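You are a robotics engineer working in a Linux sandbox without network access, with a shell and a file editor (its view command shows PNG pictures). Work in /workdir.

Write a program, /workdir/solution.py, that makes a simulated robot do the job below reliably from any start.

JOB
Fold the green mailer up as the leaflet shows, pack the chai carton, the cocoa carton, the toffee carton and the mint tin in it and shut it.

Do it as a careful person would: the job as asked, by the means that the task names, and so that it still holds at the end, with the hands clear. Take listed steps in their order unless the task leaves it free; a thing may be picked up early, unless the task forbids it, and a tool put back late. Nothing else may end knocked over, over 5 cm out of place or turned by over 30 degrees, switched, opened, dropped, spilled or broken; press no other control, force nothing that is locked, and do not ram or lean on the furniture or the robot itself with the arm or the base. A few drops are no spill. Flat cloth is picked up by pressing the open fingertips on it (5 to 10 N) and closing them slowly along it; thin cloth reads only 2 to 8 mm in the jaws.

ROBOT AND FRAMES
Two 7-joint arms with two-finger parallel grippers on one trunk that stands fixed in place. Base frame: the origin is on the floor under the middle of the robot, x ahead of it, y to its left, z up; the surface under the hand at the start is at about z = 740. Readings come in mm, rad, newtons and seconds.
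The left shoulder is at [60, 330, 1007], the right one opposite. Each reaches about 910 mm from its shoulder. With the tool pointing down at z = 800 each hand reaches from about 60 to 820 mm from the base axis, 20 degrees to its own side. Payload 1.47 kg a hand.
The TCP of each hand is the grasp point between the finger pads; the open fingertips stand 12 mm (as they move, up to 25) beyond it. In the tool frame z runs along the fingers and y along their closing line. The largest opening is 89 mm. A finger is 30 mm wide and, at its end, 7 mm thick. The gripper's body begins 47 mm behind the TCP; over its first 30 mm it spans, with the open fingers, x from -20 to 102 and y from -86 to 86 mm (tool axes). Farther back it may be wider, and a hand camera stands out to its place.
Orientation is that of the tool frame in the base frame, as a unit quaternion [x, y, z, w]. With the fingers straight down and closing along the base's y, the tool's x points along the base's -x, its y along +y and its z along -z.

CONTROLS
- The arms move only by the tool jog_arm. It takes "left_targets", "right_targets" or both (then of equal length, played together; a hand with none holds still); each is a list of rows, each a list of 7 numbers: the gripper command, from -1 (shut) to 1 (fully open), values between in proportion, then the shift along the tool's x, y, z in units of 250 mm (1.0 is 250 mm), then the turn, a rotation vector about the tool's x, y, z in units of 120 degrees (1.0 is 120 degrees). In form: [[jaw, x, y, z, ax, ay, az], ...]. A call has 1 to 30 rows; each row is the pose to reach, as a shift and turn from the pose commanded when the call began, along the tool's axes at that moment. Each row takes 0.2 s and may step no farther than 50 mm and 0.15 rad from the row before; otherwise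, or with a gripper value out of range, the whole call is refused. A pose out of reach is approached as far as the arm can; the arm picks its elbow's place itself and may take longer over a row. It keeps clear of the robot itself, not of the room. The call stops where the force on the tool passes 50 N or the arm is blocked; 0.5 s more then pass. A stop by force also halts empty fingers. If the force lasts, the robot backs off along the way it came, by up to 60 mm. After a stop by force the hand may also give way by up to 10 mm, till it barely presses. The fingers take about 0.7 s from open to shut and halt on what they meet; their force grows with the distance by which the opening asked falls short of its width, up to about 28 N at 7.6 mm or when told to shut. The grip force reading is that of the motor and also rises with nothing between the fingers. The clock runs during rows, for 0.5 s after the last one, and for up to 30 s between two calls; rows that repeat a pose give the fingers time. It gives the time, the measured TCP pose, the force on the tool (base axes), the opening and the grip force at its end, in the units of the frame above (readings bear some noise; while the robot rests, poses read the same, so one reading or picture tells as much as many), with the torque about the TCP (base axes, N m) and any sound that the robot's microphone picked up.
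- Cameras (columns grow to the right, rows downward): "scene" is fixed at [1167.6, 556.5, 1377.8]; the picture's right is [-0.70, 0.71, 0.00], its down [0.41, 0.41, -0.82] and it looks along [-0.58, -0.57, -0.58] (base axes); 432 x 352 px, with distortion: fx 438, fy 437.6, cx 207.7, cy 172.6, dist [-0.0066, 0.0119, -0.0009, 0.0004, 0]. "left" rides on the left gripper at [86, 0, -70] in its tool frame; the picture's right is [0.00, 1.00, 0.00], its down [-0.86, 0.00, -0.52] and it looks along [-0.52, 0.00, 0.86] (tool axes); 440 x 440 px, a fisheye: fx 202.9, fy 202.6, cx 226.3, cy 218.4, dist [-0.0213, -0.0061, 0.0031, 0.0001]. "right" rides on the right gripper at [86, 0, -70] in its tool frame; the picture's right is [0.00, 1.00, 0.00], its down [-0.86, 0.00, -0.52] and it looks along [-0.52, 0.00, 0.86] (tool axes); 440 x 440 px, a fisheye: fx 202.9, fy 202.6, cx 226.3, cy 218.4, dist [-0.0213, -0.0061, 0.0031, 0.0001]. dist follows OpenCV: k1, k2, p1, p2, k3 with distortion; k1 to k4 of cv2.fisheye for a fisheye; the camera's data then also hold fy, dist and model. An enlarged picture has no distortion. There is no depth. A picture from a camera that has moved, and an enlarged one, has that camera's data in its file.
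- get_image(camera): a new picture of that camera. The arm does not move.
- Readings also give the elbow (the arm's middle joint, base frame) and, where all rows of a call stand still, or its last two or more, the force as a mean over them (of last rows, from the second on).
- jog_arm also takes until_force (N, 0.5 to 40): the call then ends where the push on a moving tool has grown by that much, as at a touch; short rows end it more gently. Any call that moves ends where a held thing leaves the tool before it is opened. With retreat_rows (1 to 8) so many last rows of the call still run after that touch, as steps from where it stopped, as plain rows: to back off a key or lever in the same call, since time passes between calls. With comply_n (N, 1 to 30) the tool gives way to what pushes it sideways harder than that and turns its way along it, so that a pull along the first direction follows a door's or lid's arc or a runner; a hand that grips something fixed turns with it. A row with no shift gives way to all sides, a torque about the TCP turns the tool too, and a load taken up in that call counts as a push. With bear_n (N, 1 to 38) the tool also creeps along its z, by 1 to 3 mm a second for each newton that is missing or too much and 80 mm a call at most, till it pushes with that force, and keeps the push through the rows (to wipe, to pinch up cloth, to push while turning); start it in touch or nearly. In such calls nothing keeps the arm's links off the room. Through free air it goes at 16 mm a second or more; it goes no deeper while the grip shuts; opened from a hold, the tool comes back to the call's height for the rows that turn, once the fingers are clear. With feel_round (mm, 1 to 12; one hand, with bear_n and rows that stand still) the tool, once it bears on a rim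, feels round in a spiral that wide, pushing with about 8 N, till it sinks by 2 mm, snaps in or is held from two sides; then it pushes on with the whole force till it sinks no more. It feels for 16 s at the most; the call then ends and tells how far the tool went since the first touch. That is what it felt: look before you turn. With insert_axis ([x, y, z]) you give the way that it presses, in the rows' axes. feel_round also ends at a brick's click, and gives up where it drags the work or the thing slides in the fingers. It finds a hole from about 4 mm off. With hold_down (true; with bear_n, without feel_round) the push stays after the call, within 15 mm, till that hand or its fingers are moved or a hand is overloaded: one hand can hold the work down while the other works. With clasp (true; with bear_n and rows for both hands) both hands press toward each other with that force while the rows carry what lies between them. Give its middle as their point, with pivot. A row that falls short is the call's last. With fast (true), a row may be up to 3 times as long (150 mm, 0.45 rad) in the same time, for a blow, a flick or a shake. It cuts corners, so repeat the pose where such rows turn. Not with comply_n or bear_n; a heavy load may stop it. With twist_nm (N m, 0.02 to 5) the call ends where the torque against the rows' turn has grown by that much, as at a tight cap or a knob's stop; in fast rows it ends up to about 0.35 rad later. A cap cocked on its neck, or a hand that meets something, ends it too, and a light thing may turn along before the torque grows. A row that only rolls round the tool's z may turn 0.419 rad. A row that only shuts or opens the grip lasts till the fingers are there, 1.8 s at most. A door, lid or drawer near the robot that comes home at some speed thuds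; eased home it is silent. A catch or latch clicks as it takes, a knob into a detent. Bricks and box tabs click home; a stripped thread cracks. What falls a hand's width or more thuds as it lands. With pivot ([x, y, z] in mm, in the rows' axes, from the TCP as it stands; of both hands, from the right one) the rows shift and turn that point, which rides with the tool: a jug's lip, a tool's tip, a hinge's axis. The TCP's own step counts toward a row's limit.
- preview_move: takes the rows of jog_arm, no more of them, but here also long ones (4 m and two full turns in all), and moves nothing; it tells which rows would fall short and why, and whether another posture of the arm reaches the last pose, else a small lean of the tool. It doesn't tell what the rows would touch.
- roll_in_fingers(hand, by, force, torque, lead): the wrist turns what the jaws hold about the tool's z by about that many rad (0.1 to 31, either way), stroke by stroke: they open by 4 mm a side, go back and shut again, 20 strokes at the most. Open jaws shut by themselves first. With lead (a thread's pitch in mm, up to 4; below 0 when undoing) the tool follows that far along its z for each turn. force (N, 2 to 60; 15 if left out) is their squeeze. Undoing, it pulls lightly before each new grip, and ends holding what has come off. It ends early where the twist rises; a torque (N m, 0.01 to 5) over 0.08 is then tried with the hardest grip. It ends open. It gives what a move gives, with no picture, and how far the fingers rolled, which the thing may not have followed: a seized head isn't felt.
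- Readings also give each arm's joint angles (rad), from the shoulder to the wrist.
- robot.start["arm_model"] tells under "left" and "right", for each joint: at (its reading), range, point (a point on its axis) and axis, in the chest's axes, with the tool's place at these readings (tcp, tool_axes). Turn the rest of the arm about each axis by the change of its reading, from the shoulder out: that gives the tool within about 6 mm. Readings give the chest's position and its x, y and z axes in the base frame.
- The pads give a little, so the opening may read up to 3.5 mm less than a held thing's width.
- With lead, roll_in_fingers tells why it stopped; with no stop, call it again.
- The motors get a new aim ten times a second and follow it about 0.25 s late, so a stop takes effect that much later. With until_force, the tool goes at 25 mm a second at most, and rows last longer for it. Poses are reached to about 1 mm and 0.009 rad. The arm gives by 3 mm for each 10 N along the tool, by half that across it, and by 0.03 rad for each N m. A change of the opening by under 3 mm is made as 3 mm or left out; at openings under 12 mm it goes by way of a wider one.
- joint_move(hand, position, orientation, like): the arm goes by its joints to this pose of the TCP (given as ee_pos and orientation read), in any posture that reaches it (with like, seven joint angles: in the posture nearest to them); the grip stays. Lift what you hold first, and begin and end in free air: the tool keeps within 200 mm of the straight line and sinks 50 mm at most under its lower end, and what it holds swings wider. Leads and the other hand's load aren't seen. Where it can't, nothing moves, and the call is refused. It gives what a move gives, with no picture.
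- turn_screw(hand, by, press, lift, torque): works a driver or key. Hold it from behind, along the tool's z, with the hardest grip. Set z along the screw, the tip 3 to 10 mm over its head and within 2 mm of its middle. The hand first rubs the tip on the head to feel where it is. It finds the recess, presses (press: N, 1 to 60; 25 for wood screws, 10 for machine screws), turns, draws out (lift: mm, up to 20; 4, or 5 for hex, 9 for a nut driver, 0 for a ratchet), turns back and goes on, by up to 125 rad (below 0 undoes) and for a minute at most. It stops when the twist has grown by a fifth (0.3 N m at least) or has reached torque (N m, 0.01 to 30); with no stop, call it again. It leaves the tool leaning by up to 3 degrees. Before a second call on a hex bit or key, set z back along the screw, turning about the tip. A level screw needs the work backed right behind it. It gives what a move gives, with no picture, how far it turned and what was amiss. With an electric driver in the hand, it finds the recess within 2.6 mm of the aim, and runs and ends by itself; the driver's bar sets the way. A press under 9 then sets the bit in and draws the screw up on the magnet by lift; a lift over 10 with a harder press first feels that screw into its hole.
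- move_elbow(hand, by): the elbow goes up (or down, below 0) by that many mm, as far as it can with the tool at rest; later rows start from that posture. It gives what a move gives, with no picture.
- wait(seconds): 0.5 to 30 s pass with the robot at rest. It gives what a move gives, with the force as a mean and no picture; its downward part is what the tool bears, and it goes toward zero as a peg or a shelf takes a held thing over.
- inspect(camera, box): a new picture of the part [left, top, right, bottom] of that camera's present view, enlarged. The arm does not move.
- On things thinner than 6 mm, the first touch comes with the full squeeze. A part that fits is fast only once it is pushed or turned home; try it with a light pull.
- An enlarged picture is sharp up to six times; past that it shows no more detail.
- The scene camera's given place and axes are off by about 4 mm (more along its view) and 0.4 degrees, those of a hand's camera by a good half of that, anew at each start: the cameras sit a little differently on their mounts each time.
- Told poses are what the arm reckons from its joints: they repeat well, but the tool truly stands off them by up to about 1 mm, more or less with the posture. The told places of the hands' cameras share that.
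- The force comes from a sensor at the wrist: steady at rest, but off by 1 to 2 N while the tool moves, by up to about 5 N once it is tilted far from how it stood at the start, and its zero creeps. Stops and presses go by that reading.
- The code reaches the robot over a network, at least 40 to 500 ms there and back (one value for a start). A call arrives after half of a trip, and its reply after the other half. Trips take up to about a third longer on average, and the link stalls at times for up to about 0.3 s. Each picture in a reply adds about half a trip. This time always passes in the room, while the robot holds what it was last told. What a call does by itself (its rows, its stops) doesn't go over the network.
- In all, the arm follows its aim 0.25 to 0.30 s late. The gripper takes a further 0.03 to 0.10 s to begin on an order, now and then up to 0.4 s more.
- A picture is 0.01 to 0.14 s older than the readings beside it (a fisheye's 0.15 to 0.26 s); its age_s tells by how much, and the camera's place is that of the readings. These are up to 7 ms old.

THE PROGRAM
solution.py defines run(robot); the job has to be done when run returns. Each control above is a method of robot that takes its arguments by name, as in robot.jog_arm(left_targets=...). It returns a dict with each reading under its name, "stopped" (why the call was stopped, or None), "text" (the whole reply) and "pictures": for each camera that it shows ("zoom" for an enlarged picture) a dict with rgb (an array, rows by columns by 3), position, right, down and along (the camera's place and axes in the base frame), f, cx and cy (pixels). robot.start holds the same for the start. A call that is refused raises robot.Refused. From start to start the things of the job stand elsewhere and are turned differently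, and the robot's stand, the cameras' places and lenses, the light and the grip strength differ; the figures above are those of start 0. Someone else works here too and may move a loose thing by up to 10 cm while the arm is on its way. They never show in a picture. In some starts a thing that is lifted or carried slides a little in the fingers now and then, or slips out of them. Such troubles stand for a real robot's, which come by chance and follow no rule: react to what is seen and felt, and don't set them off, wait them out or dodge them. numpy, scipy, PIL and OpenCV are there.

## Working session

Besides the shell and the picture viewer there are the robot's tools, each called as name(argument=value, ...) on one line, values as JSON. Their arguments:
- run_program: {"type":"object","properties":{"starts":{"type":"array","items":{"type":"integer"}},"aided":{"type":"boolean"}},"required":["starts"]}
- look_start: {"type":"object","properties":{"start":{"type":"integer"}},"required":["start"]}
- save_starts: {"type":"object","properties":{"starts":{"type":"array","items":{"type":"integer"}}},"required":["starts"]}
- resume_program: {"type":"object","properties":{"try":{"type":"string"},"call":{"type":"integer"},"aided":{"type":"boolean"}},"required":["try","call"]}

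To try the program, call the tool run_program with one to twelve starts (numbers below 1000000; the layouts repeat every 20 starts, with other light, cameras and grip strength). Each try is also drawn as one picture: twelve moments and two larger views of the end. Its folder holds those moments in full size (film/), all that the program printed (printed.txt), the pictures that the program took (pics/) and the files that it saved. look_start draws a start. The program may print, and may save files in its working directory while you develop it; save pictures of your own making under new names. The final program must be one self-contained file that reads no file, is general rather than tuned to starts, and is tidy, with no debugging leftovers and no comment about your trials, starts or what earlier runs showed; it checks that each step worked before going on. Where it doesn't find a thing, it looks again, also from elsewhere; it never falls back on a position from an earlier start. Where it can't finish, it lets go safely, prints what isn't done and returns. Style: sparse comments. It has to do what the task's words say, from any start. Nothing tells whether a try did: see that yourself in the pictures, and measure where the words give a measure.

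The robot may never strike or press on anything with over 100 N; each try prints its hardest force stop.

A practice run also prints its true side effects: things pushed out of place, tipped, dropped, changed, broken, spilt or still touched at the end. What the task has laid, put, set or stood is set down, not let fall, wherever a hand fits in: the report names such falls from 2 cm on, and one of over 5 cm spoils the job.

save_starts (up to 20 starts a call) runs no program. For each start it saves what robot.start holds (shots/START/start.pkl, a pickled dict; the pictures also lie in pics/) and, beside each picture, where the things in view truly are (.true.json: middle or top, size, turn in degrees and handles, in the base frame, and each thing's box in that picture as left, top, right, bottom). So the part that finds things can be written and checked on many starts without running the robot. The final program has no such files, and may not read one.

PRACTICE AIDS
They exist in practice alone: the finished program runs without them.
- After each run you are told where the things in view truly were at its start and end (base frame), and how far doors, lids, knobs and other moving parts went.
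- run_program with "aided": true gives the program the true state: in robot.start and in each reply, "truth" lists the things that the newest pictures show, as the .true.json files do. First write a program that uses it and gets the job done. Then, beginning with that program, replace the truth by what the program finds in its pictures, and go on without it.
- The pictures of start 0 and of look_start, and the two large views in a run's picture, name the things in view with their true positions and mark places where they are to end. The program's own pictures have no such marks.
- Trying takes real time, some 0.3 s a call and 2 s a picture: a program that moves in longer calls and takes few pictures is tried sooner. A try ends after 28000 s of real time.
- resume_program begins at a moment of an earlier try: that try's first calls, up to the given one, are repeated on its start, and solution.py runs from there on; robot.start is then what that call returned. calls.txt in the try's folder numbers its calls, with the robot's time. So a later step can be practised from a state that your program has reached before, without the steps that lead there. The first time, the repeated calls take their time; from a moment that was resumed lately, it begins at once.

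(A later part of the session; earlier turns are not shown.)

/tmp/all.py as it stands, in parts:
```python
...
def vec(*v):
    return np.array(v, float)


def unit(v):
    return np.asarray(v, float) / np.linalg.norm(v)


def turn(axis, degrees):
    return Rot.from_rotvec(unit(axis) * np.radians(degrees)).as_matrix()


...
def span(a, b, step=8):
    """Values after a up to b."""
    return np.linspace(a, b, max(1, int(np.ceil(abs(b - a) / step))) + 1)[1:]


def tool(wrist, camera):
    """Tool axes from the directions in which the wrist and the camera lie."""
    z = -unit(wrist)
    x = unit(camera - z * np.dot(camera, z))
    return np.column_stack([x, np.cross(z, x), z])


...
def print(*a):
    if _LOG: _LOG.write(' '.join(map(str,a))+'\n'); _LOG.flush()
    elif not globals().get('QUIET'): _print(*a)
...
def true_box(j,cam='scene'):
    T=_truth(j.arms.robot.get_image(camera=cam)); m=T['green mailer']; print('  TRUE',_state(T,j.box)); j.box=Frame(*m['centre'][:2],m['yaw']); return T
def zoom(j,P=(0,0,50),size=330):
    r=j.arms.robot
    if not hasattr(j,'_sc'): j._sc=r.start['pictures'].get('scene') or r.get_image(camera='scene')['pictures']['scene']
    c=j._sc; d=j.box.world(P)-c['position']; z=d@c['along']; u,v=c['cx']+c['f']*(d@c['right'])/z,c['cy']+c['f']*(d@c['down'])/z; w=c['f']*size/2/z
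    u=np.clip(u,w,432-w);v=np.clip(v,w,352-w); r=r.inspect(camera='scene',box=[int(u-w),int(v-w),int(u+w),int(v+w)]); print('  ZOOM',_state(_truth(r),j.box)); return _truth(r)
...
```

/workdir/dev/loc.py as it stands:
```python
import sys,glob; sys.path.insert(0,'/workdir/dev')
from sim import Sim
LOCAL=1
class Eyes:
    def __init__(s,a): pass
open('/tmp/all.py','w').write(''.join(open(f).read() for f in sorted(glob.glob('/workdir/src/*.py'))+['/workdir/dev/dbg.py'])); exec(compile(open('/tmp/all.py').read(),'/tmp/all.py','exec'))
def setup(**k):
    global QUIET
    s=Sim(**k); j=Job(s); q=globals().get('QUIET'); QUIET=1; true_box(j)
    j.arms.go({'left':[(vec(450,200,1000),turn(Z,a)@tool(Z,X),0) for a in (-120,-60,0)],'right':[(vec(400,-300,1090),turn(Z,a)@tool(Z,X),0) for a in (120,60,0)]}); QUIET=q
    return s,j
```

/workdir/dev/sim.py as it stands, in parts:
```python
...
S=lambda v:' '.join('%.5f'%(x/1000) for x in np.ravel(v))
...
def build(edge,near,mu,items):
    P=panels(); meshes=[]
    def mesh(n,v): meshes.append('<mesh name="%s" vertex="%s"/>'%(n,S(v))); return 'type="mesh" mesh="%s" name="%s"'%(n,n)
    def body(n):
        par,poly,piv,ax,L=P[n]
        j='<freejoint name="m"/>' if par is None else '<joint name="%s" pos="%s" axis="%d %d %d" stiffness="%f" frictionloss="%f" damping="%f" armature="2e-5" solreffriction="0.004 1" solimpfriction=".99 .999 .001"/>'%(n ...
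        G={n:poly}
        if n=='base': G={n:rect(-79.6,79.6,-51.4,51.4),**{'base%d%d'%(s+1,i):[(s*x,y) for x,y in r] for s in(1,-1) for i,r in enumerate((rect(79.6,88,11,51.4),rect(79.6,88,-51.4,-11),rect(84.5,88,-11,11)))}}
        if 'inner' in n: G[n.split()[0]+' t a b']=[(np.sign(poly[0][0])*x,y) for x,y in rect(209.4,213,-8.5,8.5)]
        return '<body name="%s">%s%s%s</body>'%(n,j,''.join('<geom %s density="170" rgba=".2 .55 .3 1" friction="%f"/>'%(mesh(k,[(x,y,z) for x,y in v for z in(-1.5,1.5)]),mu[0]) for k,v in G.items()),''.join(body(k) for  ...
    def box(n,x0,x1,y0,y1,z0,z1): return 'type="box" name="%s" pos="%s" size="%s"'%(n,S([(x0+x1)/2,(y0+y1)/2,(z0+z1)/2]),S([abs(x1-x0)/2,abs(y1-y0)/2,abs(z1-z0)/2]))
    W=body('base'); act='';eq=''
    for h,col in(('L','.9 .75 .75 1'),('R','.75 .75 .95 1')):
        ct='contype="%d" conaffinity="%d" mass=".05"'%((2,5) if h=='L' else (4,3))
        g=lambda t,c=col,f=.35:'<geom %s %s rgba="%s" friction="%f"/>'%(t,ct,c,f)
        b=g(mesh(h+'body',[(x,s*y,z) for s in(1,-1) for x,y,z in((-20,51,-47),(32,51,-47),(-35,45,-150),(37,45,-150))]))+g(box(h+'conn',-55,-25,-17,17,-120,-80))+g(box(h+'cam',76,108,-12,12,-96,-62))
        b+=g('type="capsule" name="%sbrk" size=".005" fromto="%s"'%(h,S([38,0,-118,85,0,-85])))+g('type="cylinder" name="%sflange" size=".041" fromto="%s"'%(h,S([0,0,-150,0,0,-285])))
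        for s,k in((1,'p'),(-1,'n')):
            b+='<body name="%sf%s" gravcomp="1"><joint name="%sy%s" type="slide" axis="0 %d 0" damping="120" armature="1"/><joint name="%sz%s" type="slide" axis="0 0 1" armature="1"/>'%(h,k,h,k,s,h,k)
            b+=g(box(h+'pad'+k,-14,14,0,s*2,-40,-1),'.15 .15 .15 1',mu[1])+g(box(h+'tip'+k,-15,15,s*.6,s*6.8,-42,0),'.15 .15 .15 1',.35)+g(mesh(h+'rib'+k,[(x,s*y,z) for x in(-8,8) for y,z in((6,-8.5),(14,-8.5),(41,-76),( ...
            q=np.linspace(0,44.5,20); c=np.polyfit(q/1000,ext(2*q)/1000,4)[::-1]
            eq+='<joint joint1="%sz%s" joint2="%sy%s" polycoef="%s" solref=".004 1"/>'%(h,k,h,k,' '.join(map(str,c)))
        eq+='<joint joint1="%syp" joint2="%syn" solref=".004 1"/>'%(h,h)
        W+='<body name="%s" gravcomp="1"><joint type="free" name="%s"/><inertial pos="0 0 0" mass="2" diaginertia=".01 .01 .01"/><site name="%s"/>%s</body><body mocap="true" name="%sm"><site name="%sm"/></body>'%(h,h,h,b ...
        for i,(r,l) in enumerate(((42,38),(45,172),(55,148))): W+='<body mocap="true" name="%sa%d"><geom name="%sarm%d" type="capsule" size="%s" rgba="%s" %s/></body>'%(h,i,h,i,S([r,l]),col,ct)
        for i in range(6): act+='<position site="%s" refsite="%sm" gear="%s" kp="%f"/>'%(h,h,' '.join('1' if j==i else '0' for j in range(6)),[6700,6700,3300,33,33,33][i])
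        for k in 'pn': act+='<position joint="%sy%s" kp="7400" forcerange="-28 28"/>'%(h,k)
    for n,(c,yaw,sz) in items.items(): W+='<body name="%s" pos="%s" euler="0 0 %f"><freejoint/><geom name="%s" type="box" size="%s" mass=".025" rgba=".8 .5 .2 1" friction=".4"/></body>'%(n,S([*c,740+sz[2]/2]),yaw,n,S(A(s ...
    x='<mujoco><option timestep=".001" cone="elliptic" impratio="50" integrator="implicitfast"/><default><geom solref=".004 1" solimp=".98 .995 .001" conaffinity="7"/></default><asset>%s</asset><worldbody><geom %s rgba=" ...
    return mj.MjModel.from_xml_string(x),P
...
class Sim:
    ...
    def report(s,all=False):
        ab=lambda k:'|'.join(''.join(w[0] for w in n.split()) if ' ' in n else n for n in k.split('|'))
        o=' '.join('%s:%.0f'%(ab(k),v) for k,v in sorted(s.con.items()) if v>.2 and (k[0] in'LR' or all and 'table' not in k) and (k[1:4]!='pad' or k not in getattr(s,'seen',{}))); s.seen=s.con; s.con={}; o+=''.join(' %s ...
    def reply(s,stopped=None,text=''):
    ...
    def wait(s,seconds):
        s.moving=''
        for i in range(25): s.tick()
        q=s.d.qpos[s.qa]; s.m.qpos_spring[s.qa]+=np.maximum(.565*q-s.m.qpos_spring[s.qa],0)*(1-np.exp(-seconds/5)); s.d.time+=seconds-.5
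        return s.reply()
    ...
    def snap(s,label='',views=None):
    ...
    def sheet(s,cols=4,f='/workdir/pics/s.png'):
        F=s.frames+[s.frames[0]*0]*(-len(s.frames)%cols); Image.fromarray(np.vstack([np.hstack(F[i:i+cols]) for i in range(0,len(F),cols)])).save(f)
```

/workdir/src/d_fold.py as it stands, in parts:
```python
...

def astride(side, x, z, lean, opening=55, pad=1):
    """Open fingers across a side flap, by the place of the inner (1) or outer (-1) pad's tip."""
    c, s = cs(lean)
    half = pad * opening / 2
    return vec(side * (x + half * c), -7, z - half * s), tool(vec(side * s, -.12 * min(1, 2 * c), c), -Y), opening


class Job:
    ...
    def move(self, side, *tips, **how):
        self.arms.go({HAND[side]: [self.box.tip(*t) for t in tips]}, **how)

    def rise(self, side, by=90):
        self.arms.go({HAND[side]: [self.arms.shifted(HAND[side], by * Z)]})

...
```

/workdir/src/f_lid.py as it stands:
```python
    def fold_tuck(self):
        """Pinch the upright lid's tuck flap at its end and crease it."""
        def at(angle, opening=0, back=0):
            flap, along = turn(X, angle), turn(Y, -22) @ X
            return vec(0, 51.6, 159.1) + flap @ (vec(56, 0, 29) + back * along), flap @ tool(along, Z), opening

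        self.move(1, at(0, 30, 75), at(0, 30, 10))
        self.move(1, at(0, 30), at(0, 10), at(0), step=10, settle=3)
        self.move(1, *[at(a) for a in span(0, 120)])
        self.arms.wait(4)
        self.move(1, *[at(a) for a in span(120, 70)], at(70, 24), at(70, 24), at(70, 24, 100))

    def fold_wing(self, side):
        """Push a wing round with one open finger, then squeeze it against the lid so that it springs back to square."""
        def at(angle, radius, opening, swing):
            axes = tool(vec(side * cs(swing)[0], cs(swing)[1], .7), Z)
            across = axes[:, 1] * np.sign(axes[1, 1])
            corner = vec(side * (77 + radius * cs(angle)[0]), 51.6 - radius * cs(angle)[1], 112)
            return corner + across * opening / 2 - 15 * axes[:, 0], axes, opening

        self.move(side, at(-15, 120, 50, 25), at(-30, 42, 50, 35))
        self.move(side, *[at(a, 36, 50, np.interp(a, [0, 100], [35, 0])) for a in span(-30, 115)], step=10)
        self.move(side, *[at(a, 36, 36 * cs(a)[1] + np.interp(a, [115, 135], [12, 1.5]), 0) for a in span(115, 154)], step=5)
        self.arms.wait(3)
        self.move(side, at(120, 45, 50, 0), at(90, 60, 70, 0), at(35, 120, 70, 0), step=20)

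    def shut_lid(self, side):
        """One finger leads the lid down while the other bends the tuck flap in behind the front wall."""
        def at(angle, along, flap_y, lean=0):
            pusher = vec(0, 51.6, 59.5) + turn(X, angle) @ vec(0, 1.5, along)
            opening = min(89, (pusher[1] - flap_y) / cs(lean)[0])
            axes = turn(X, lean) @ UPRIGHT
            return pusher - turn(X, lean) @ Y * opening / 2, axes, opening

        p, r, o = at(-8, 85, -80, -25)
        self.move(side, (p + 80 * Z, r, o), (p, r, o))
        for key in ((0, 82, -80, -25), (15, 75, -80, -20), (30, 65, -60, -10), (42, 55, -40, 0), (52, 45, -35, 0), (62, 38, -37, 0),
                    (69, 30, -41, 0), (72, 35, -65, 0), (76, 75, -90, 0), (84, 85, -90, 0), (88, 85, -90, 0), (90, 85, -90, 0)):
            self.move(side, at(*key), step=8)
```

View /workdir/pics/s.png

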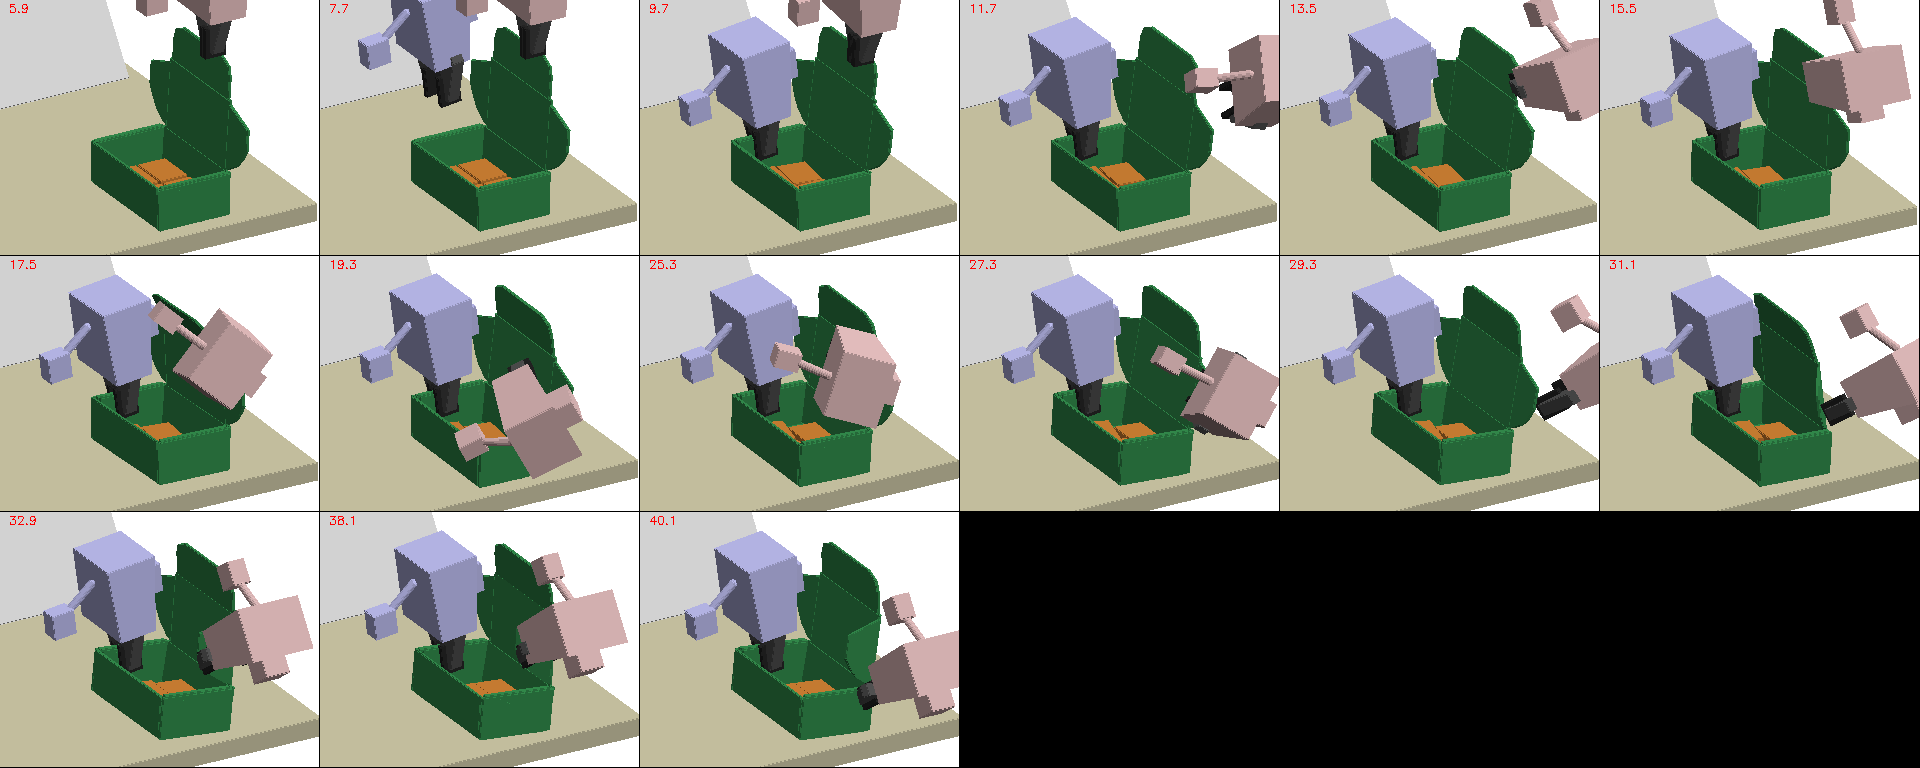

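```bash
cd /workdir && python3 - <<'E'
s=open('dev/sim.py').read()
s=s.replace("S([*c,740+sz[2]/2])","S([*c,743.2+sz[2]/2])")
open('dev/sim.py','w').write(s)
s=open('src/f_lid.py').read()
s=s.replace("at(0, 30, 75), at(0, 30, 10))","at(0, 60, 75), at(0, 60, 10))").replace("at(0, 30), at(0, 10)","at(0, 50), at(0, 10)")
open('src/f_lid.py','w').write(s)
s=open('src/d_fold.py').read()
s=s.replace('''def astride(''','''def on_corner(side, opening=0, back=0):
    """A grip on a finished side wall that leaves room for the lid's flaps."""
    wrist = unit(vec(0, -.45, 1))
    return vec(84.9 * side, -18, 35) + back * wrist, tool(wrist, -Y), opening


def astride(''')
open('src/d_fold.py','w').write(s)
E
cat > dev/e9.py <<'E'
def lid(j):
    j.move(-1,on_corner(-1,30,120),on_corner(-1,30),on_corner(-1),settle=3)
    j.move(1,(vec(190,50,220),tool(vec(1,0,.8),-Y),60))
    j.fold_tuck(); zoom(j); j.fold_wing(1); zoom(j)
    j.move(1,on_corner(1,30,90),on_corner(1,30),on_corner(1),settle=3)
    j.move(-1,on_corner(-1,30),on_corner(-1,30),on_corner(-1,30,90),(vec(-190,30,140),tool(vec(-1,0,.8),Z),50))
    j.fold_wing(-1); zoom(j)
    j.move(-1,(vec(-220,-30,200),tool(vec(-.3,0,1),X),50))
    j.move(1,on_corner(1,30),on_corner(1,30),on_corner(1,30,170))
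    j.shut_lid(1); j.rise(1); j.arms.wait(3); zoom(j)
E
cat > /tmp/t.py <<'E'
exec(open('/workdir/dev/loc.py').read()); exec(open('/workdir/dev/e9.py').read())
E=int(sys.argv[1]); JOINTS=1; ALLCON=0
TRAY={'front wall':(89,88),'back wall':(90,86),'ear':90,'outer wall':90,'wall top':90,'inner wall':90}
items={n:((480+dx,E-115+dy),90,(58,40,20)) for n,dx,dy in (('a',-22,-33),('b',-22,33),('c',22,-33),('d',22,33))}
s,j=setup(c=(480,E-115),yaw=90,edge=E,angles=TRAY,items=items); s.watch=['wing','lid','flap','table','leaflet','L','R']
s.view=[(-30,25,420,(0,0,100))]; s.every=0; zoom=lambda j:s.snap()
_s=Job.shut_lid
def sl(j,side):
    global ALLCON; ALLCON=1; s.watch=[]; s.every=7; s.view=[(-15,15,340,(0,0,100))]; _s(j,side)
Job.shut_lid=sl
try: lid(j)
except Failed as e: print(e)
s.sheet(6)
E
sed -i 's/axes = turn(X, lean) @ UPRIGHT/axes = turn(X, lean) @ tool(Z, -side * X)/' src/f_lid.py
sed -i "s/all and 'table' not in k/all and ('wing' in k or 'flap' in k)/" dev/sim.py
python3 /tmp/t.py 230
```

```text
t10 |R -85,-18,35 o9 F-0,3,-1 T11,0,50 q0.3,0.9,0.5,1.3,-0.1,1.4,0.7 | bw=86   Rpadn|liw:31 Rpadp|low:30
t11 |L 190,50,220 o60 |R T16,6,13 q0.6,-0.2,-1.0,2.3,0.7,1.4,-0.6 |    
t14 |L 65,52,192 o60 |R F0,-3,0 T-7,1,-48 q0.9,-0.0,-1.1,2.5,1.1,1.4,-2.5 | M 0,-3,3 90 t1 lid=-2    Lpadp~tf=5
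t16 |L 56,52,188 o3 F2,-1,-1 T-6,-25,-7 |R F-1,2,-1 T11,5,61 q | bw=89 lid=3   Lpadn|tf:33 Lpadp|tf:34 Lpadn~tf=-0
t20 |L 56,26,145 o2 F3,-2,14 T34,41,30 q0.2,0.9,-0.6,1.8,1.4,2.3,-0.8 | bw=85 lid=9 tf=117    Lpadp~tf=-0 Ltipn~lid=7 Lbody~rlw=11
t24 |L F-1,-1,1 T-11,-28,43 |R F1,-1,2 T18,-7,-60 q |    
t27 |L 149,-11,182 o24 |R F0,-2,-1 T-3,-1,-38 q0.1,0.8,-0.6,1.7,1.1,2.2,-1.4 | M 0,-4,3 90 t2 lid=7 tf=64    Ltipn~rlw=13 Ltipn~lid=8 Lpadn~tf=-0
t30 |L 106,98,100 o50 |R F-1,3,-1 T17,8,60 q0.4,-0.5,-0.5,3.0,1.6,0.6,-2.5 | M 0,-5,4 90 t3     Ltipn~rlw=12
t34 |L 71,44,100 o50 |R F2,-3,3 T14,-6,-56 q0.4,0.1,-0.5,2.5,1.2,1.2,-2.5 | M -0,-7,5 90 t4 lid=-5 rlw=108 tf=59   Ltipn|rlw:5 Rconn|tf:2 Ltipn~rlw=-0 Lpadp~lid=0
t35 |L 54,44,100 o18 F2,-2,1 |R F-1,3,-2 T2,4,58 q | M -0,-8,5 90 t3 lid=7 rlw=154   Lpadp|lid:4 Ltipn|rlw:4 Ltipn~rlw=-0 Lpadp~lid=-0
t38 q |    Lpadn|rlw:2 Ltipn|rlw:2
t40 |L 184,18,100 o70 |R F-1,1,1 q0.1,0.3,-0.5,2.2,1.0,1.4,-2.6 | M 0,-9,5 90 t4 lid=0 rlw=83   Ltipn|rlw:3 Ltipn~rlw=-0 Lpadp~lid=-0
t45 |L 85,-18,35 o9 F2,-1,2 T4,17,76 |R F-0,1,-2 T2,-3,-72 q0.5,0.6,-0.3,1.8,0.3,1.2,0.1 |    Lpadn|row:31 Lpadp|riw:31 Ltipp|d:4
t49 |L F2,3,2 T29,-11,-78 |R -190,30,140 o50 q-0.9,0.1,1.2,2.4,1.2,0.9,-2.2 | M -0,-10,5 90 t4 rlw=81 tf=61   Ltipp|d:6
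t51 |L F2,4,-2 T16,-15,-77 |R -106,98,100 o50 q-0.6,-0.5,1.5,2.7,2.5,0.7,-2.2 |    Ltipp|d:5 Rtipp~llw=9
t55 |R -71,44,100 o50 F-2,-2,1 q-1.4,-0.7,1.8,2.3,1.9,1.4,-2.3 | M 0,-12,6 90 t4 llw=109 lid=-8 tf=59   Lconn|tf:4 Ltipp|d:7 Rtipp|llw:5 Rtipp~llw=-0 Rpadn~lid=0
t56 |L F4,2,3 T27,-29,-74 |R -54,44,100 o18 F-2,-3,1 q | M 0,-13,5 90 t4 llw=155 lid=5   Rpadn|lid:2 Rtipp|llw:4 Rtipp~llw=-0 Rpadn~lid=-0
t59 |L F-1,-1,2 T12,7,60 |R F2,0,-3 T-6,19,-22 q |    Rpadp|llw:4 Rtipp|llw:1
t62 |R -184,18,100 o70 q-1.7,-0.9,1.7,2.4,1.8,1.7,-2.4 | M -0,-14,6 90 t5 llw=84 lid=-1   Ltipp|d:4 Rtipp|llw:3 Rtipp~llw=-0 Rpadn~lid=-0
t63 |L F1,2,1 T22,-9,-52 |R -220,-30,200 o50 q-1.5,-1.0,1.3,2.0,1.3,1.7,-2.0 | M -0,-16,7 90 t6    
t65 |L 85,-88,190 o30 q0.4,0.6,-0.3,1.2,0.2,1.8,0.1 | M 0,-15,2 90 t0 bw=88 lid=1 tf=61   
t68 |L -0,25,162 o89 q0.7,-0.2,-0.1,2.5,-0.6,0.5,-0.6 |    
t69 |L -0,13,160 o89 q |    
t70 |L 0,-8,148 o89 q0.7,-0.1,-0.2,2.4,-0.4,0.5,-0.8 | bw=90 llw=82   Lpadp|lid:0
t71 |L 0,-20,124 o82 F0,0,1 q0.7,0.1,-0.2,2.3,-0.1,0.6,-1.0 | lid=14   
t72 |L -0,-10,110 o62 F-0,4,26 T142,-0,-0 q | M 0,-19,2 90 t0 tf=82   Ltipn|tf:14
t73 |L -0,-6,99 o59 F-0,11,31 T183,-0,-0 q | M 0,-20,2 90 t0 lid=11 tf=91   Lribn|tf:15 Ltipn|tf:15
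t74 |L -0,-8,86 o58 F-1,3,15 T72,32,-19 q | M -0,-21,2 90 t0 lid=19 tf=72   Lbody|tf:30 Lribn|tf:31
t75 |L -0,-8,82 o68 F-1,-3,34 T107,-70,-43 q | M -0,-20,4 90 t2 bw=86 lid=34 rlw=84 tf=65   Lbody|tf:40 Lribn|tf:33 liw|llw:6 riw|rlw:6
t76 |L -0,-21,84 o84 F-2,12,41 T-35,14,-1 q | M -0,-21,2 90 t0 liw=88 llw=85 lwt=93 lid=37 riw=88 rwt=93 tf=59   Lbody|tf:43 Lribn|tf:1 Ltipp|lid:4 liw|llw:47 llw|lwt:4 riw|rlw:47 rlw|rwt:4
t77 |L -0,-54,83 o72 F0,4,11 T69,0,-1 q0.6,0.3,-0.1,2.0,0.1,0.8,-1.2 | M 0,-57,2 90 t0 bw=91 liw=90 llw=83 lwt=90 lid=28 riw=90 rwt=90 tf=63   Lbody|tf:32 Lribn|tf:17 Ltipp|lid:6 liw|llw:29 llw|lwt:1 riw|rlw:29 rlw|rwt:1
t78 |L -0,-59,83 o63 F-1,11,36 T207,72,-45 q | M 0,-67,2 90 t0 lid=25 tf=67   Lbody|tf:120 Lribn|tf:73 Ltipp|lid:9
t79 |L -0,-59,81 o63 F-1,-2,69 T281,-155,-53 q |    Lbody|tf:90 Lribn|tf:77
t79 |L -0,-59,81 o64 F-1,7,52 T267,41,-22 q | lid=27 force  Lbody|lid:17 Lbody|tf:93 Lribn|tf:98 Ltipp|lid:1
force
```

View /workdir/pics/s.png

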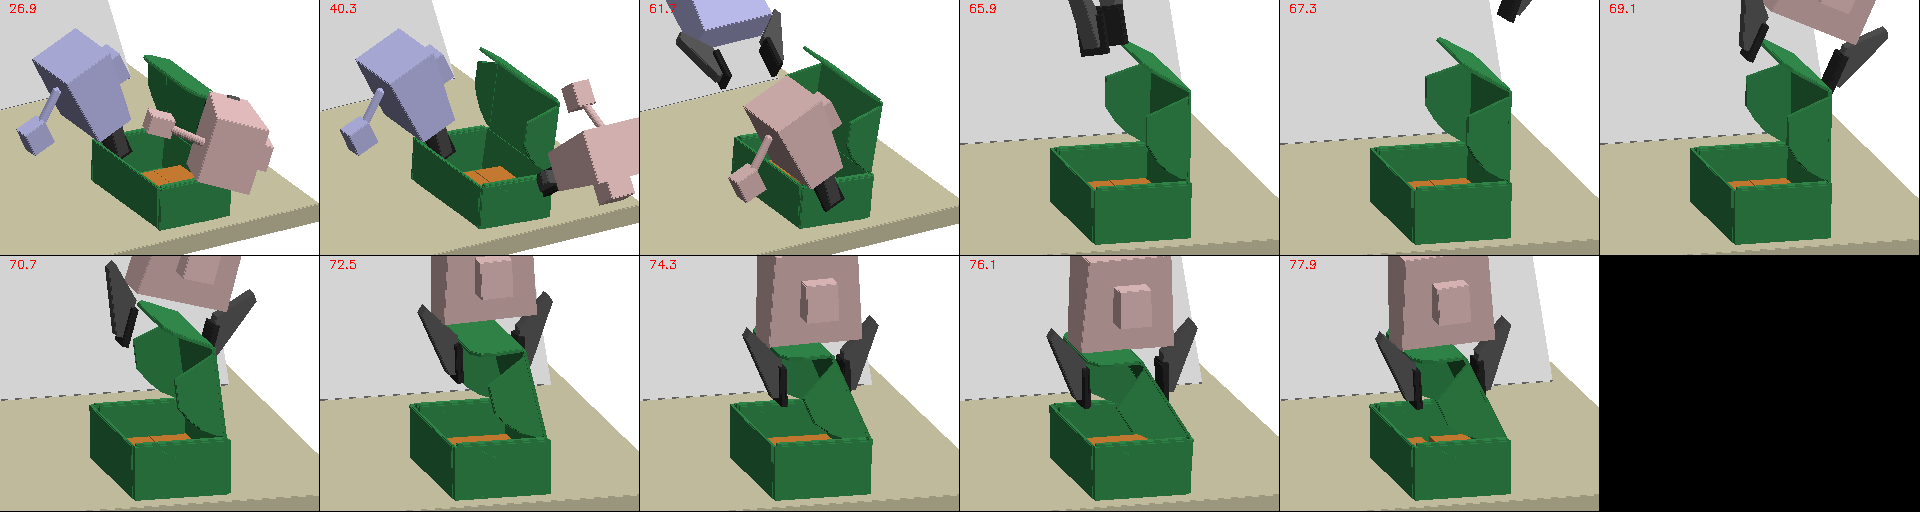

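```bash
cd /workdir && python3 - <<'E'
s=open('src/f_lid.py').read()
i=s.index("    def shut_lid")
s=s[:i]+'''    def shut_lid(self, side):
        """One finger leads the lid down while the other bends the tuck flap in behind the front wall."""
        def on_lid(angle, along, bend=0, beyond=0):
            return vec(0, 51.6, 59.5) + turn(X, angle) @ (along * Z + turn(X, bend) @ vec(0, 1.5, beyond))

        def between(rear, front):
            return (rear + front) / 2, tool(np.cross(X, rear - front), -side * X), np.linalg.norm(rear - front)

        def guide(angle, along, bend, beyond):
            return between(on_lid(angle, along), on_lid(angle, 99.6, bend, beyond))

        def press(angle, along, opening):
            return between(on_lid(angle, along), on_lid(angle, along) + opening * unit(vec(0, -1, .08)))

        point, axes, opening = guide(-4, 86, 72, 48)
        self.move(side, (point - 70 * axes[:, 2], axes, opening))
        self.move(side, (point, axes, opening), step=15)
        for key in ((15, 84, 80, 38), (30, 74, 96, 33), (45, 56, 112, 31), (58, 42, 115, 30), (68, 33, 110, 28)):
            self.move(side, guide(*key), step=8)
        for key in ((69, 40, 78), (74, 75, 70), (84, 88, 60), (88, 90, 60), (90, 90, 60)):
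            self.move(side, press(*key), step=8)
'''
s=s.replace("span(115, 154)","span(115, 157)").replace("span(0, 120)","span(0, 124)").replace("span(120, 70)","span(124, 70)")
open('src/f_lid.py','w').write(s)
s=open('src/d_fold.py').read()
s=s.replace("unit(vec(0, -.45, 1))","unit(vec(0, -.55, 1))").replace("vec(84.9 * side, -18, 35)","vec(84.9 * side, -20, 38)")
open('src/d_fold.py','w').write(s)
s=open('dev/e9.py').read()
s=s.replace("    j.shut_lid(1)","    true_box(j); j.shut_lid(1)")
open('dev/e9.py','w').write(s)
s=open('dev/sim.py').read()
s=s.replace('impratio="50"','impratio="50" noslip_iterations="3"')
open('dev/sim.py','w').write(s)
E
python3 /tmp/t.py 230 | cut -c1-210 | tail -22
```

```text
t10 |R -85,-20,38 o9 F3,0,8 T30,-20,3 q0.4,1.0,0.3,1.1,0.0,1.5,0.6 |   ['right hand REACH [0.2 1.  0.3 0.6 0.  1.8 0.6] '] Rpadn|liw:31 Rpadp|low:32
t11 |L 190,50,220 o60 |R F3,-3,5 T10,-15,-66 q0.6,-0.2,-1.0,2.3,0.7,1.4,-0.6 | M 0,-1,2 90 t0    
t14 |L 65,52,192 o60 |R F-1,3,-1 T9,3,52 q0.9,-0.0,-1.1,2.5,1.1,1.4,-2.5 | M 0,-3,2 90 t0 bw=86   
t16 |L 56,52,188 o3 F-3,0,-3 T-1,8,18 |R F2,-1,4 T23,-7,-63 q | bw=88   Lpadn|tf:32 Lpadp|tf:32 Lpadp~tf=-0
t20 |L 56,27,144 o3 F-1,-1,-4 T-26,-39,49 q0.2,0.9,-0.6,1.9,1.4,2.3,-0.7 | bw=85 lid=8 tf=121    Lpadn~tf=-0 Ltipn~lid=6 Lbody~rlw=8
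t24 |L F-0,-2,0 T-15,5,-17 q |    
t27 |L 149,-11,182 o24 |R F1,-3,1 T5,-2,-62 q0.0,0.8,-0.6,1.7,1.1,2.2,-1.4 | M 0,-5,2 90 t1 lid=6 tf=67    Ltipn~rlw=12 Ltipn~lid=7 Lpadp~tf=-0
t30 |L 106,98,100 o50 |R F-1,3,1 T20,8,68 q0.4,-0.5,-0.5,3.0,1.6,0.6,-2.5 | M 0,-7,3 90 t2    
t34 |L 71,44,100 o50 F2,-1,1 q0.4,0.1,-0.5,2.5,1.2,1.2,-2.5 | M -0,-9,4 90 t3 lid=-8 rlw=109 tf=61   Ltipn|rlw:5 Rconn|tf:3 Ltipn~rlw=-0 Lpadp~lid=0
t36 |L 53,45,100 o17 F2,-2,6 |R F-1,5,-3 T2,4,78 q | M -0,-10,4 90 t2 lid=4 rlw=158   Lpadn|rlw:4 Lpadp|lid:5 Ltipn|rlw:5 Ltipn~rlw=-0 Lpadp~lid=-0
t39 |L F2,-2,1 q |    Ltipn|rlw:0
t41 |L 184,18,100 o70 |R F1,-3,1 T3,-3,-54 q0.1,0.3,-0.5,2.2,1.0,1.4,-2.6 | M 0,-12,4 90 t3 lid=-1 rlw=86    Lpadn~rlw=-0 Lpadp~lid=-0
t46 |L 85,-20,38 o9 F0,-9,0 T5,6,83 |R F0,9,-1 T-8,6,72 q0.5,0.6,-0.3,1.7,0.3,1.4,0.0 | M 0,-15,6 90 t5    Lpadn|row:33 Lpadp|riw:32
t48 |L F1,-0,-2 T-8,-25,-0 |R -107,-47,118 o34 q0.6,1.8,0.3,-0.1,-0.0,2.4,0.3 | M 0,-13,5 90 t1 fw=86 liw=85 llw=-15 lwt=95 lid=8 tf=59 force ['right hand REACH [ 0.5  1.5  0.3 -0.1 -0.   2.1  0.5] '] Ltipp|d:3
force
```

View /workdir/pics/s.png

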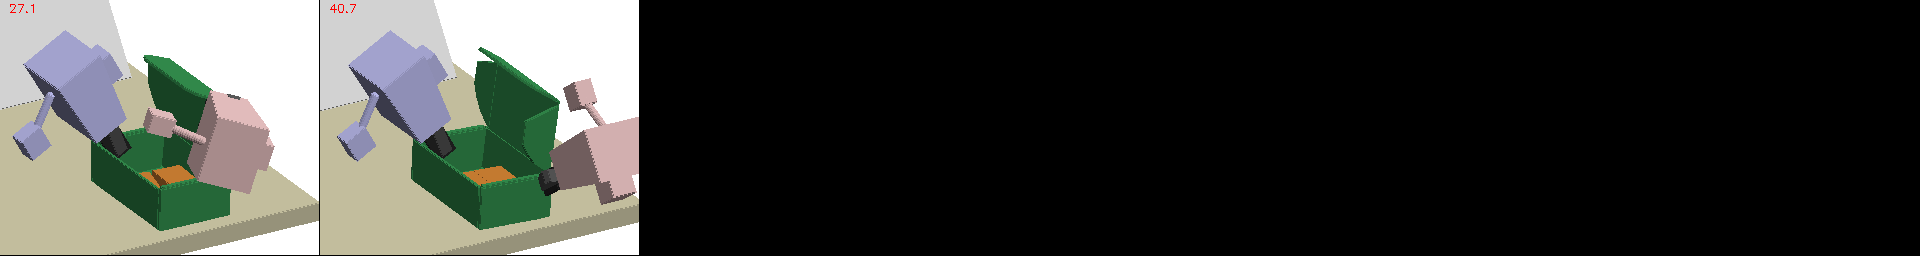

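```bash
cd /workdir && sed -i 's/ noslip_iterations="3"//' dev/sim.py && cat > /tmp/t2.py <<'E'
exec(open('/workdir/dev/loc.py').read())
E=int(sys.argv[1]); JOINTS=0; ALLCON=1
TRAY={'front wall':(89,88),'back wall':(90,88),'ear':90,'outer wall':90,'wall top':90,'inner wall':90,'wing':int(sys.argv[2]),'flap':66}
s,j=setup(c=(440,50),yaw=90,edge=E,angles=TRAY)
s.every=7; s.view=[(-15,15,340,(0,0,100))]
try: j.shut_lid(1); j.rise(1); j.arms.wait(2); s.snap()
except Failed as e: print(e)
s.sheet(6)
E
python3 /tmp/t2.py 230 86 | cut -c1-210 | tail -22
```

```text
t8 |L 0,79,218 o55 |    
t10 |L -0,37,162 o55 |    
t11 |L 0,10,148 o45 F0,-0,1 | lid=14 tf=79   Ltipn|tf:1
t12 |L -0,-5,127 o42 F-0,1,4 | M -0,5,2 90 t0 lid=30 tf=90   Ltipn|tf:2 Ltipp|lid:3 liw|llw:5 riw|rlw:5
t13 |L -0,-9,104 o47 F-0,4,10 T17,0,0 | M -0,-10,2 90 t0 tf=122   Lpadn|tf:4 Ltipn|tf:3 Ltipp|lid:9 liw|llw:11 riw|rlw:11
t14 |L 0,-9,91 o58 F0,8,23 T85,0,1 | M -0,-12,2 90 t0    Lpadp|lid:16 Ltipp|lid:9 liw|llw:14 riw|rlw:14
t15 |L -0,-9,81 o69 F-0,8,29 T110,0,0 | tf=111   Ltipp|lid:2 liw|llw:14 riw|rlw:14
t16 |L -0,-22,86 o82 F0,7,19 T123,-3,1 | M 0,-19,2 90 t0 tf=94   Lbody|tf:2 Ltipp|lid:13 liw|llw:2 riw|rlw:2
t17 |L -0,-54,88 o72 F0,3,9 T56,6,-3 | M 0,-59,2 90 t0 lid=21 tf=106   Lbody|tf:20 Ltipp|lid:9
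t18 |L -0,-62,86 o67 F0,13,38 T221,3,1 | M 0,-69,2 90 t0 tf=113   Lbody|tf:33 Ltipp|lid:4
t19 |L -0,-65,85 o70 F0,6,52 T266,3,0 | lid=24 tf=110 force  Lbody|tf:21 Ltipp|lid:10
force
```

View /workdir/pics/s.png

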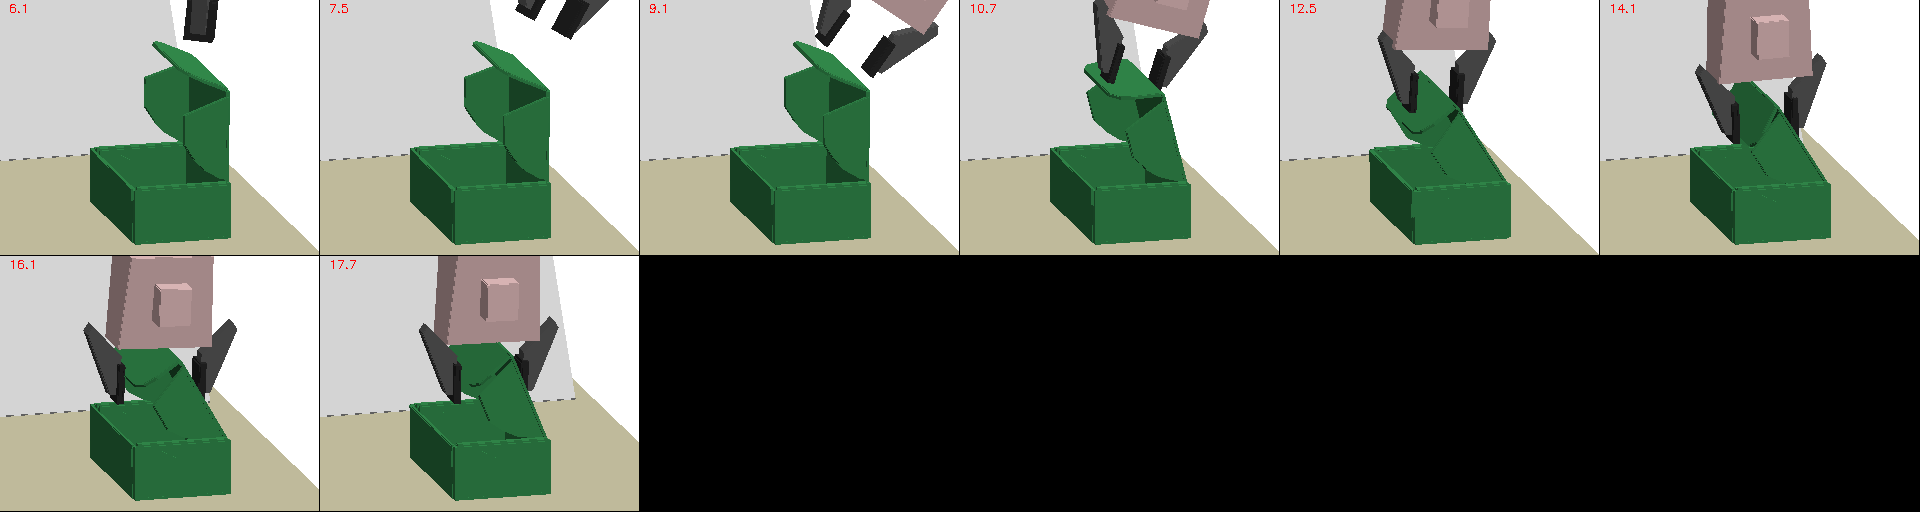

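```bash
cd /workdir && sed -i "s/angles=TRAY)/angles=TRAY,items={n:((440+dx,50+dy),90,(58,40,20)) for n,dx,dy in (('a',-25,-33),('b',-25,33),('c',17,-33),('d',17,33))})/" /tmp/t2.py; python3 /tmp/t2.py 230 93 | cut -c1-210 | tail -22
```

```text
t8 |L 0,79,218 o55 |    
t10 |L 0,37,162 o55 |    
t11 |L -0,10,148 o45 F-0,-0,1 | lid=14 tf=80   Ltipn|tf:1
t12 |L -0,-5,127 o42 F-0,-1,2 | lid=29 tf=94   Ltipn|tf:3 Ltipp|lid:1
t13 |L -0,-10,102 o46 F-0,-1,2 | M 0,13,2 90 t0 lid=51 tf=86   Ltipn|tf:3 Ltipp|lid:2
t14 |L -0,-11,84 o55 F-0,-1,2 | M 0,16,2 90 t0 lid=64 tf=78   Ltipn|tf:2 Ltipp|lid:2
t15 |L 0,-11,72 o65 F0,0,3 | lid=72 tf=71   Ltipn|tf:1 Ltipp|lid:3
t16 |L -0,-24,79 o78 F-0,1,2 | M 0,9,2 90 t0 lid=70   Ltipp|lid:3
t17 |L -0,-55,85 o70 F-0,1,1 | M 0,-27,2 90 t0 lid=63   Ltipp|lid:2
t18 |L -0,-65,73 o60 F-0,1,2 | M 0,-38,2 90 t0 lid=77   Ltipp|lid:3
t19 |L -0,-68,68 o60 F-0,2,5 T17,0,0 | fw=91 lid=83 tf=66   Ltipp|lid:5 fw|tf:1
t19 |L -0,-68,67 o61 F-0,1,10 T34,0,0 | tf=57   Ltipp|lid:10 fw|tf:4
t20 |L -0,-68,153 o60 | lid=46 tf=60   
t22 |    
```

View /workdir/pics/s.png

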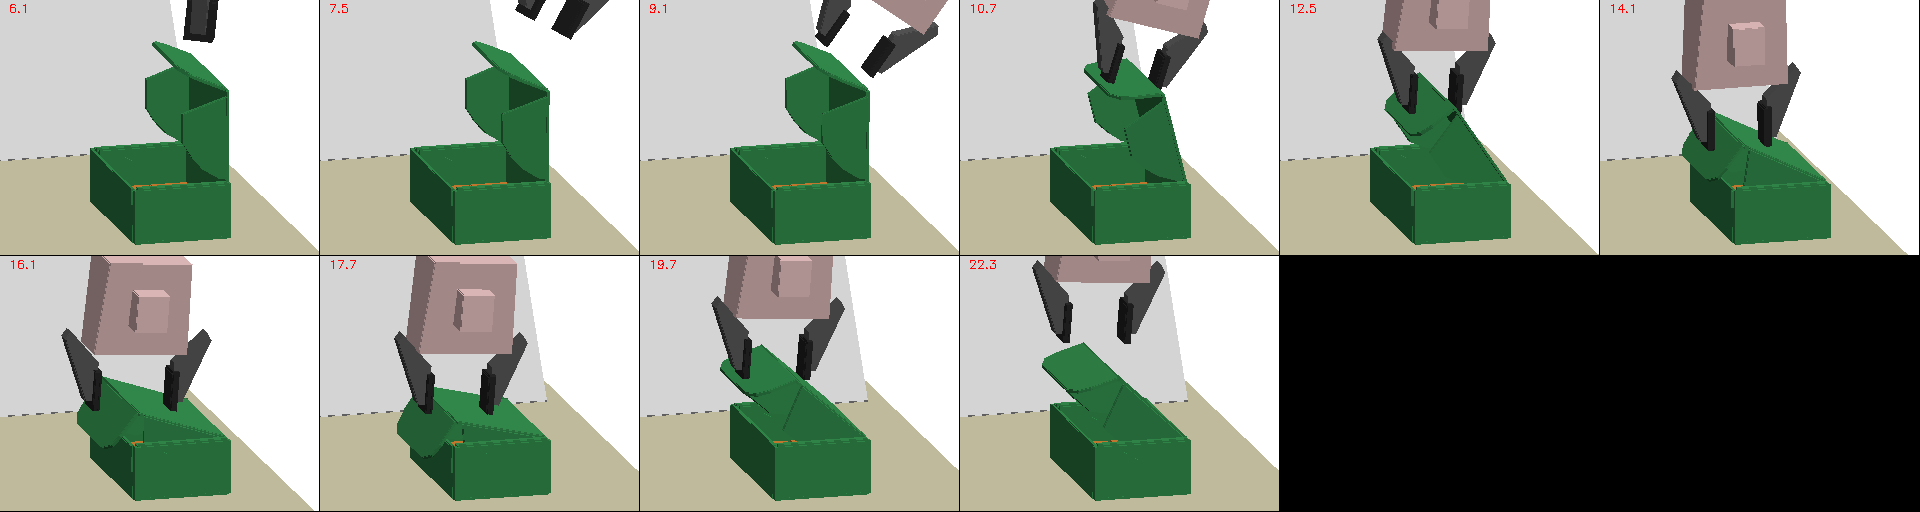

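```bash
cd /workdir && python3 - <<'E'
s=open('src/f_lid.py').read()
i=s.index("        def press(angle")
s=s[:i]+'''        def press(angle, opening, slope):
            return between(on_lid(angle, 34), on_lid(angle, 34) - opening * turn(X, -slope) @ Y)

        point, axes, opening = guide(-4, 86, 72, 48)
        self.move(-1, behind(60, 60), behind(15))
        self.move(-1, behind(), step=5)
        self.move(1, (point - 70 * axes[:, 2], axes, opening))
        self.move(1, (point, axes, opening), step=15)
        for key in ((15, 84, 78, 38), (30, 74, 88, 33), (45, 56, 106, 31), (56, 43, 115, 30), (62, 38, 114, 29), (69, 34, 110, 27)):
            self.move(1, guide(*key), step=8)
        for key in ((71, 84, 4), (80, 84, 14), (83, 80, 22), (84, 50, 22), (87, 50, 3), (90, 50, 0)):
            self.move(1, press(*key), step=8)
'''
s=s.replace("def shut_lid(self, side)","def shut_lid(self)").replace("-side * X), np.linalg","-X), np.linalg")
s=s.replace("span(115, 157)","span(115, 162)")
open('src/f_lid.py','w').write(s)
s=open('src/d_fold.py').read()
s=s.replace('''def astride(''','''def behind(gap=0, lift=0):
    """The right hand's shut fingers as a stop behind the back wall."""
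    axes = tool(vec(-1, .55, .8), Y)
    return vec(-8 - lift, 53.3 + gap, 43 + lift) + Y * (np.abs(axes[1, :2]) @ [15, 6.8]), axes, 0


def astride(''')
open('src/d_fold.py','w').write(s)
E
sed -i 's/j.shut_lid(1)/j.shut_lid()/' /tmp/t2.py dev/e9.py
sed -i "s/^try: j.shut/s.watch=['L','leaflet','table']; JOINTS=1; j.move(-1,(vec(-220,30,200),tool(vec(-.6,0,1),X),0)); s.frames=[]\ntry: j.shut/" /tmp/t2.py
python3 /tmp/t2.py 230 93 | cut -c1-210 | tail -22
```

```text
t8 |R -220,30,200 o0 q0.3,-0.4,-0.1,2.5,0.6,1.0,-1.8 |    
t12 |R -8,82,43 o0 q-0.4,-1.9,2.0,2.8,2.9,1.3,-3.1 |   ['right hand REACH [ 0.9 -0.4 -0.1  2.9  1.7  0.1 -3.1] '] 
t13 |R -8,67,43 o0 q |    Rtipp|bw:0
t16 |L 0,79,218 o55 q0.9,-0.5,0.1,2.6,-0.8,0.7,-0.1 |    
t17 |L -0,37,162 o55 q0.8,-0.3,0.0,2.6,-1.0,0.5,0.0 |    
t18 |L 0,10,148 o46 F0,-0,1 q0.9,-0.1,-0.1,2.4,-0.4,0.6,-0.6 | lid=14 tf=78   Ltipn|tf:1
t20 |L 0,-6,129 o45 F0,-1,2 q0.8,0.0,-0.2,2.3,-0.1,0.7,-0.8 | lid=28 tf=88   Ltipn|tf:2 Ltipp|lid:1
t21 |L 0,-11,103 o49 F0,-2,4 q0.8,0.1,-0.2,2.2,-0.0,0.7,-0.9 | lid=43 tf=103   Lpadn|tf:3 Ltipn|tf:3 Ltipp|lid:5 Rtipn|bw:1
t22 |L 0,-10,87 o55 F0,-2,5 T17,-2,4 q | M 0,1,2 90 t0 lid=52 tf=111   Ltipp|lid:6 Rtipn|bw:2
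t23 |L 0,-11,80 o60 F0,-3,6 T19,-1,2 q | lid=58   Ltipp|lid:7 Rtipn|bw:2
t24 |L 0,-12,73 o65 F0,-3,7 T26,-1,2 q | lid=63 tf=106   Ltipp|lid:8 Rtipn|bw:2
t24 |L 0,-22,77 o85 F0,2,5 T26,-0,-0 |R q | M 0,-1,2 90 t0 fw=85 tf=101   Ltipp|lid:7 fw|tf:3
t25 |L 0,-22,79 o84 F0,0,5 T19,-0,0 q | lid=75 tf=99   Ltipp|lid:6 fw|tf:3
t26 |L -0,-19,81 o80 F-0,-1,5 T15,0,0 q | M 0,-2,2 90 t0 lid=82 tf=95   Ltipp|lid:6 fw|tf:2
t27 |L -0,-5,74 o50 F-0,-0,1 q | M 0,-4,2 90 t0 lid=86 tf=92   Ltipp|lid:6 fw|tf:2
t28 |L 0,-7,64 o50 F0,-0,1 q |    Ltipn|lid:1 fw|tf:1
t28 |L 0,-7,61 o50 F0,-0,1 q | lid=89 tf=90   Ltipn|lid:2 fw|tf:2
t29 |L -0,-7,151 o50 q0.8,0.1,-0.2,2.1,0.0,1.0,-1.0 |    fw|tf:1
t31 q |    fw|tf:1
```

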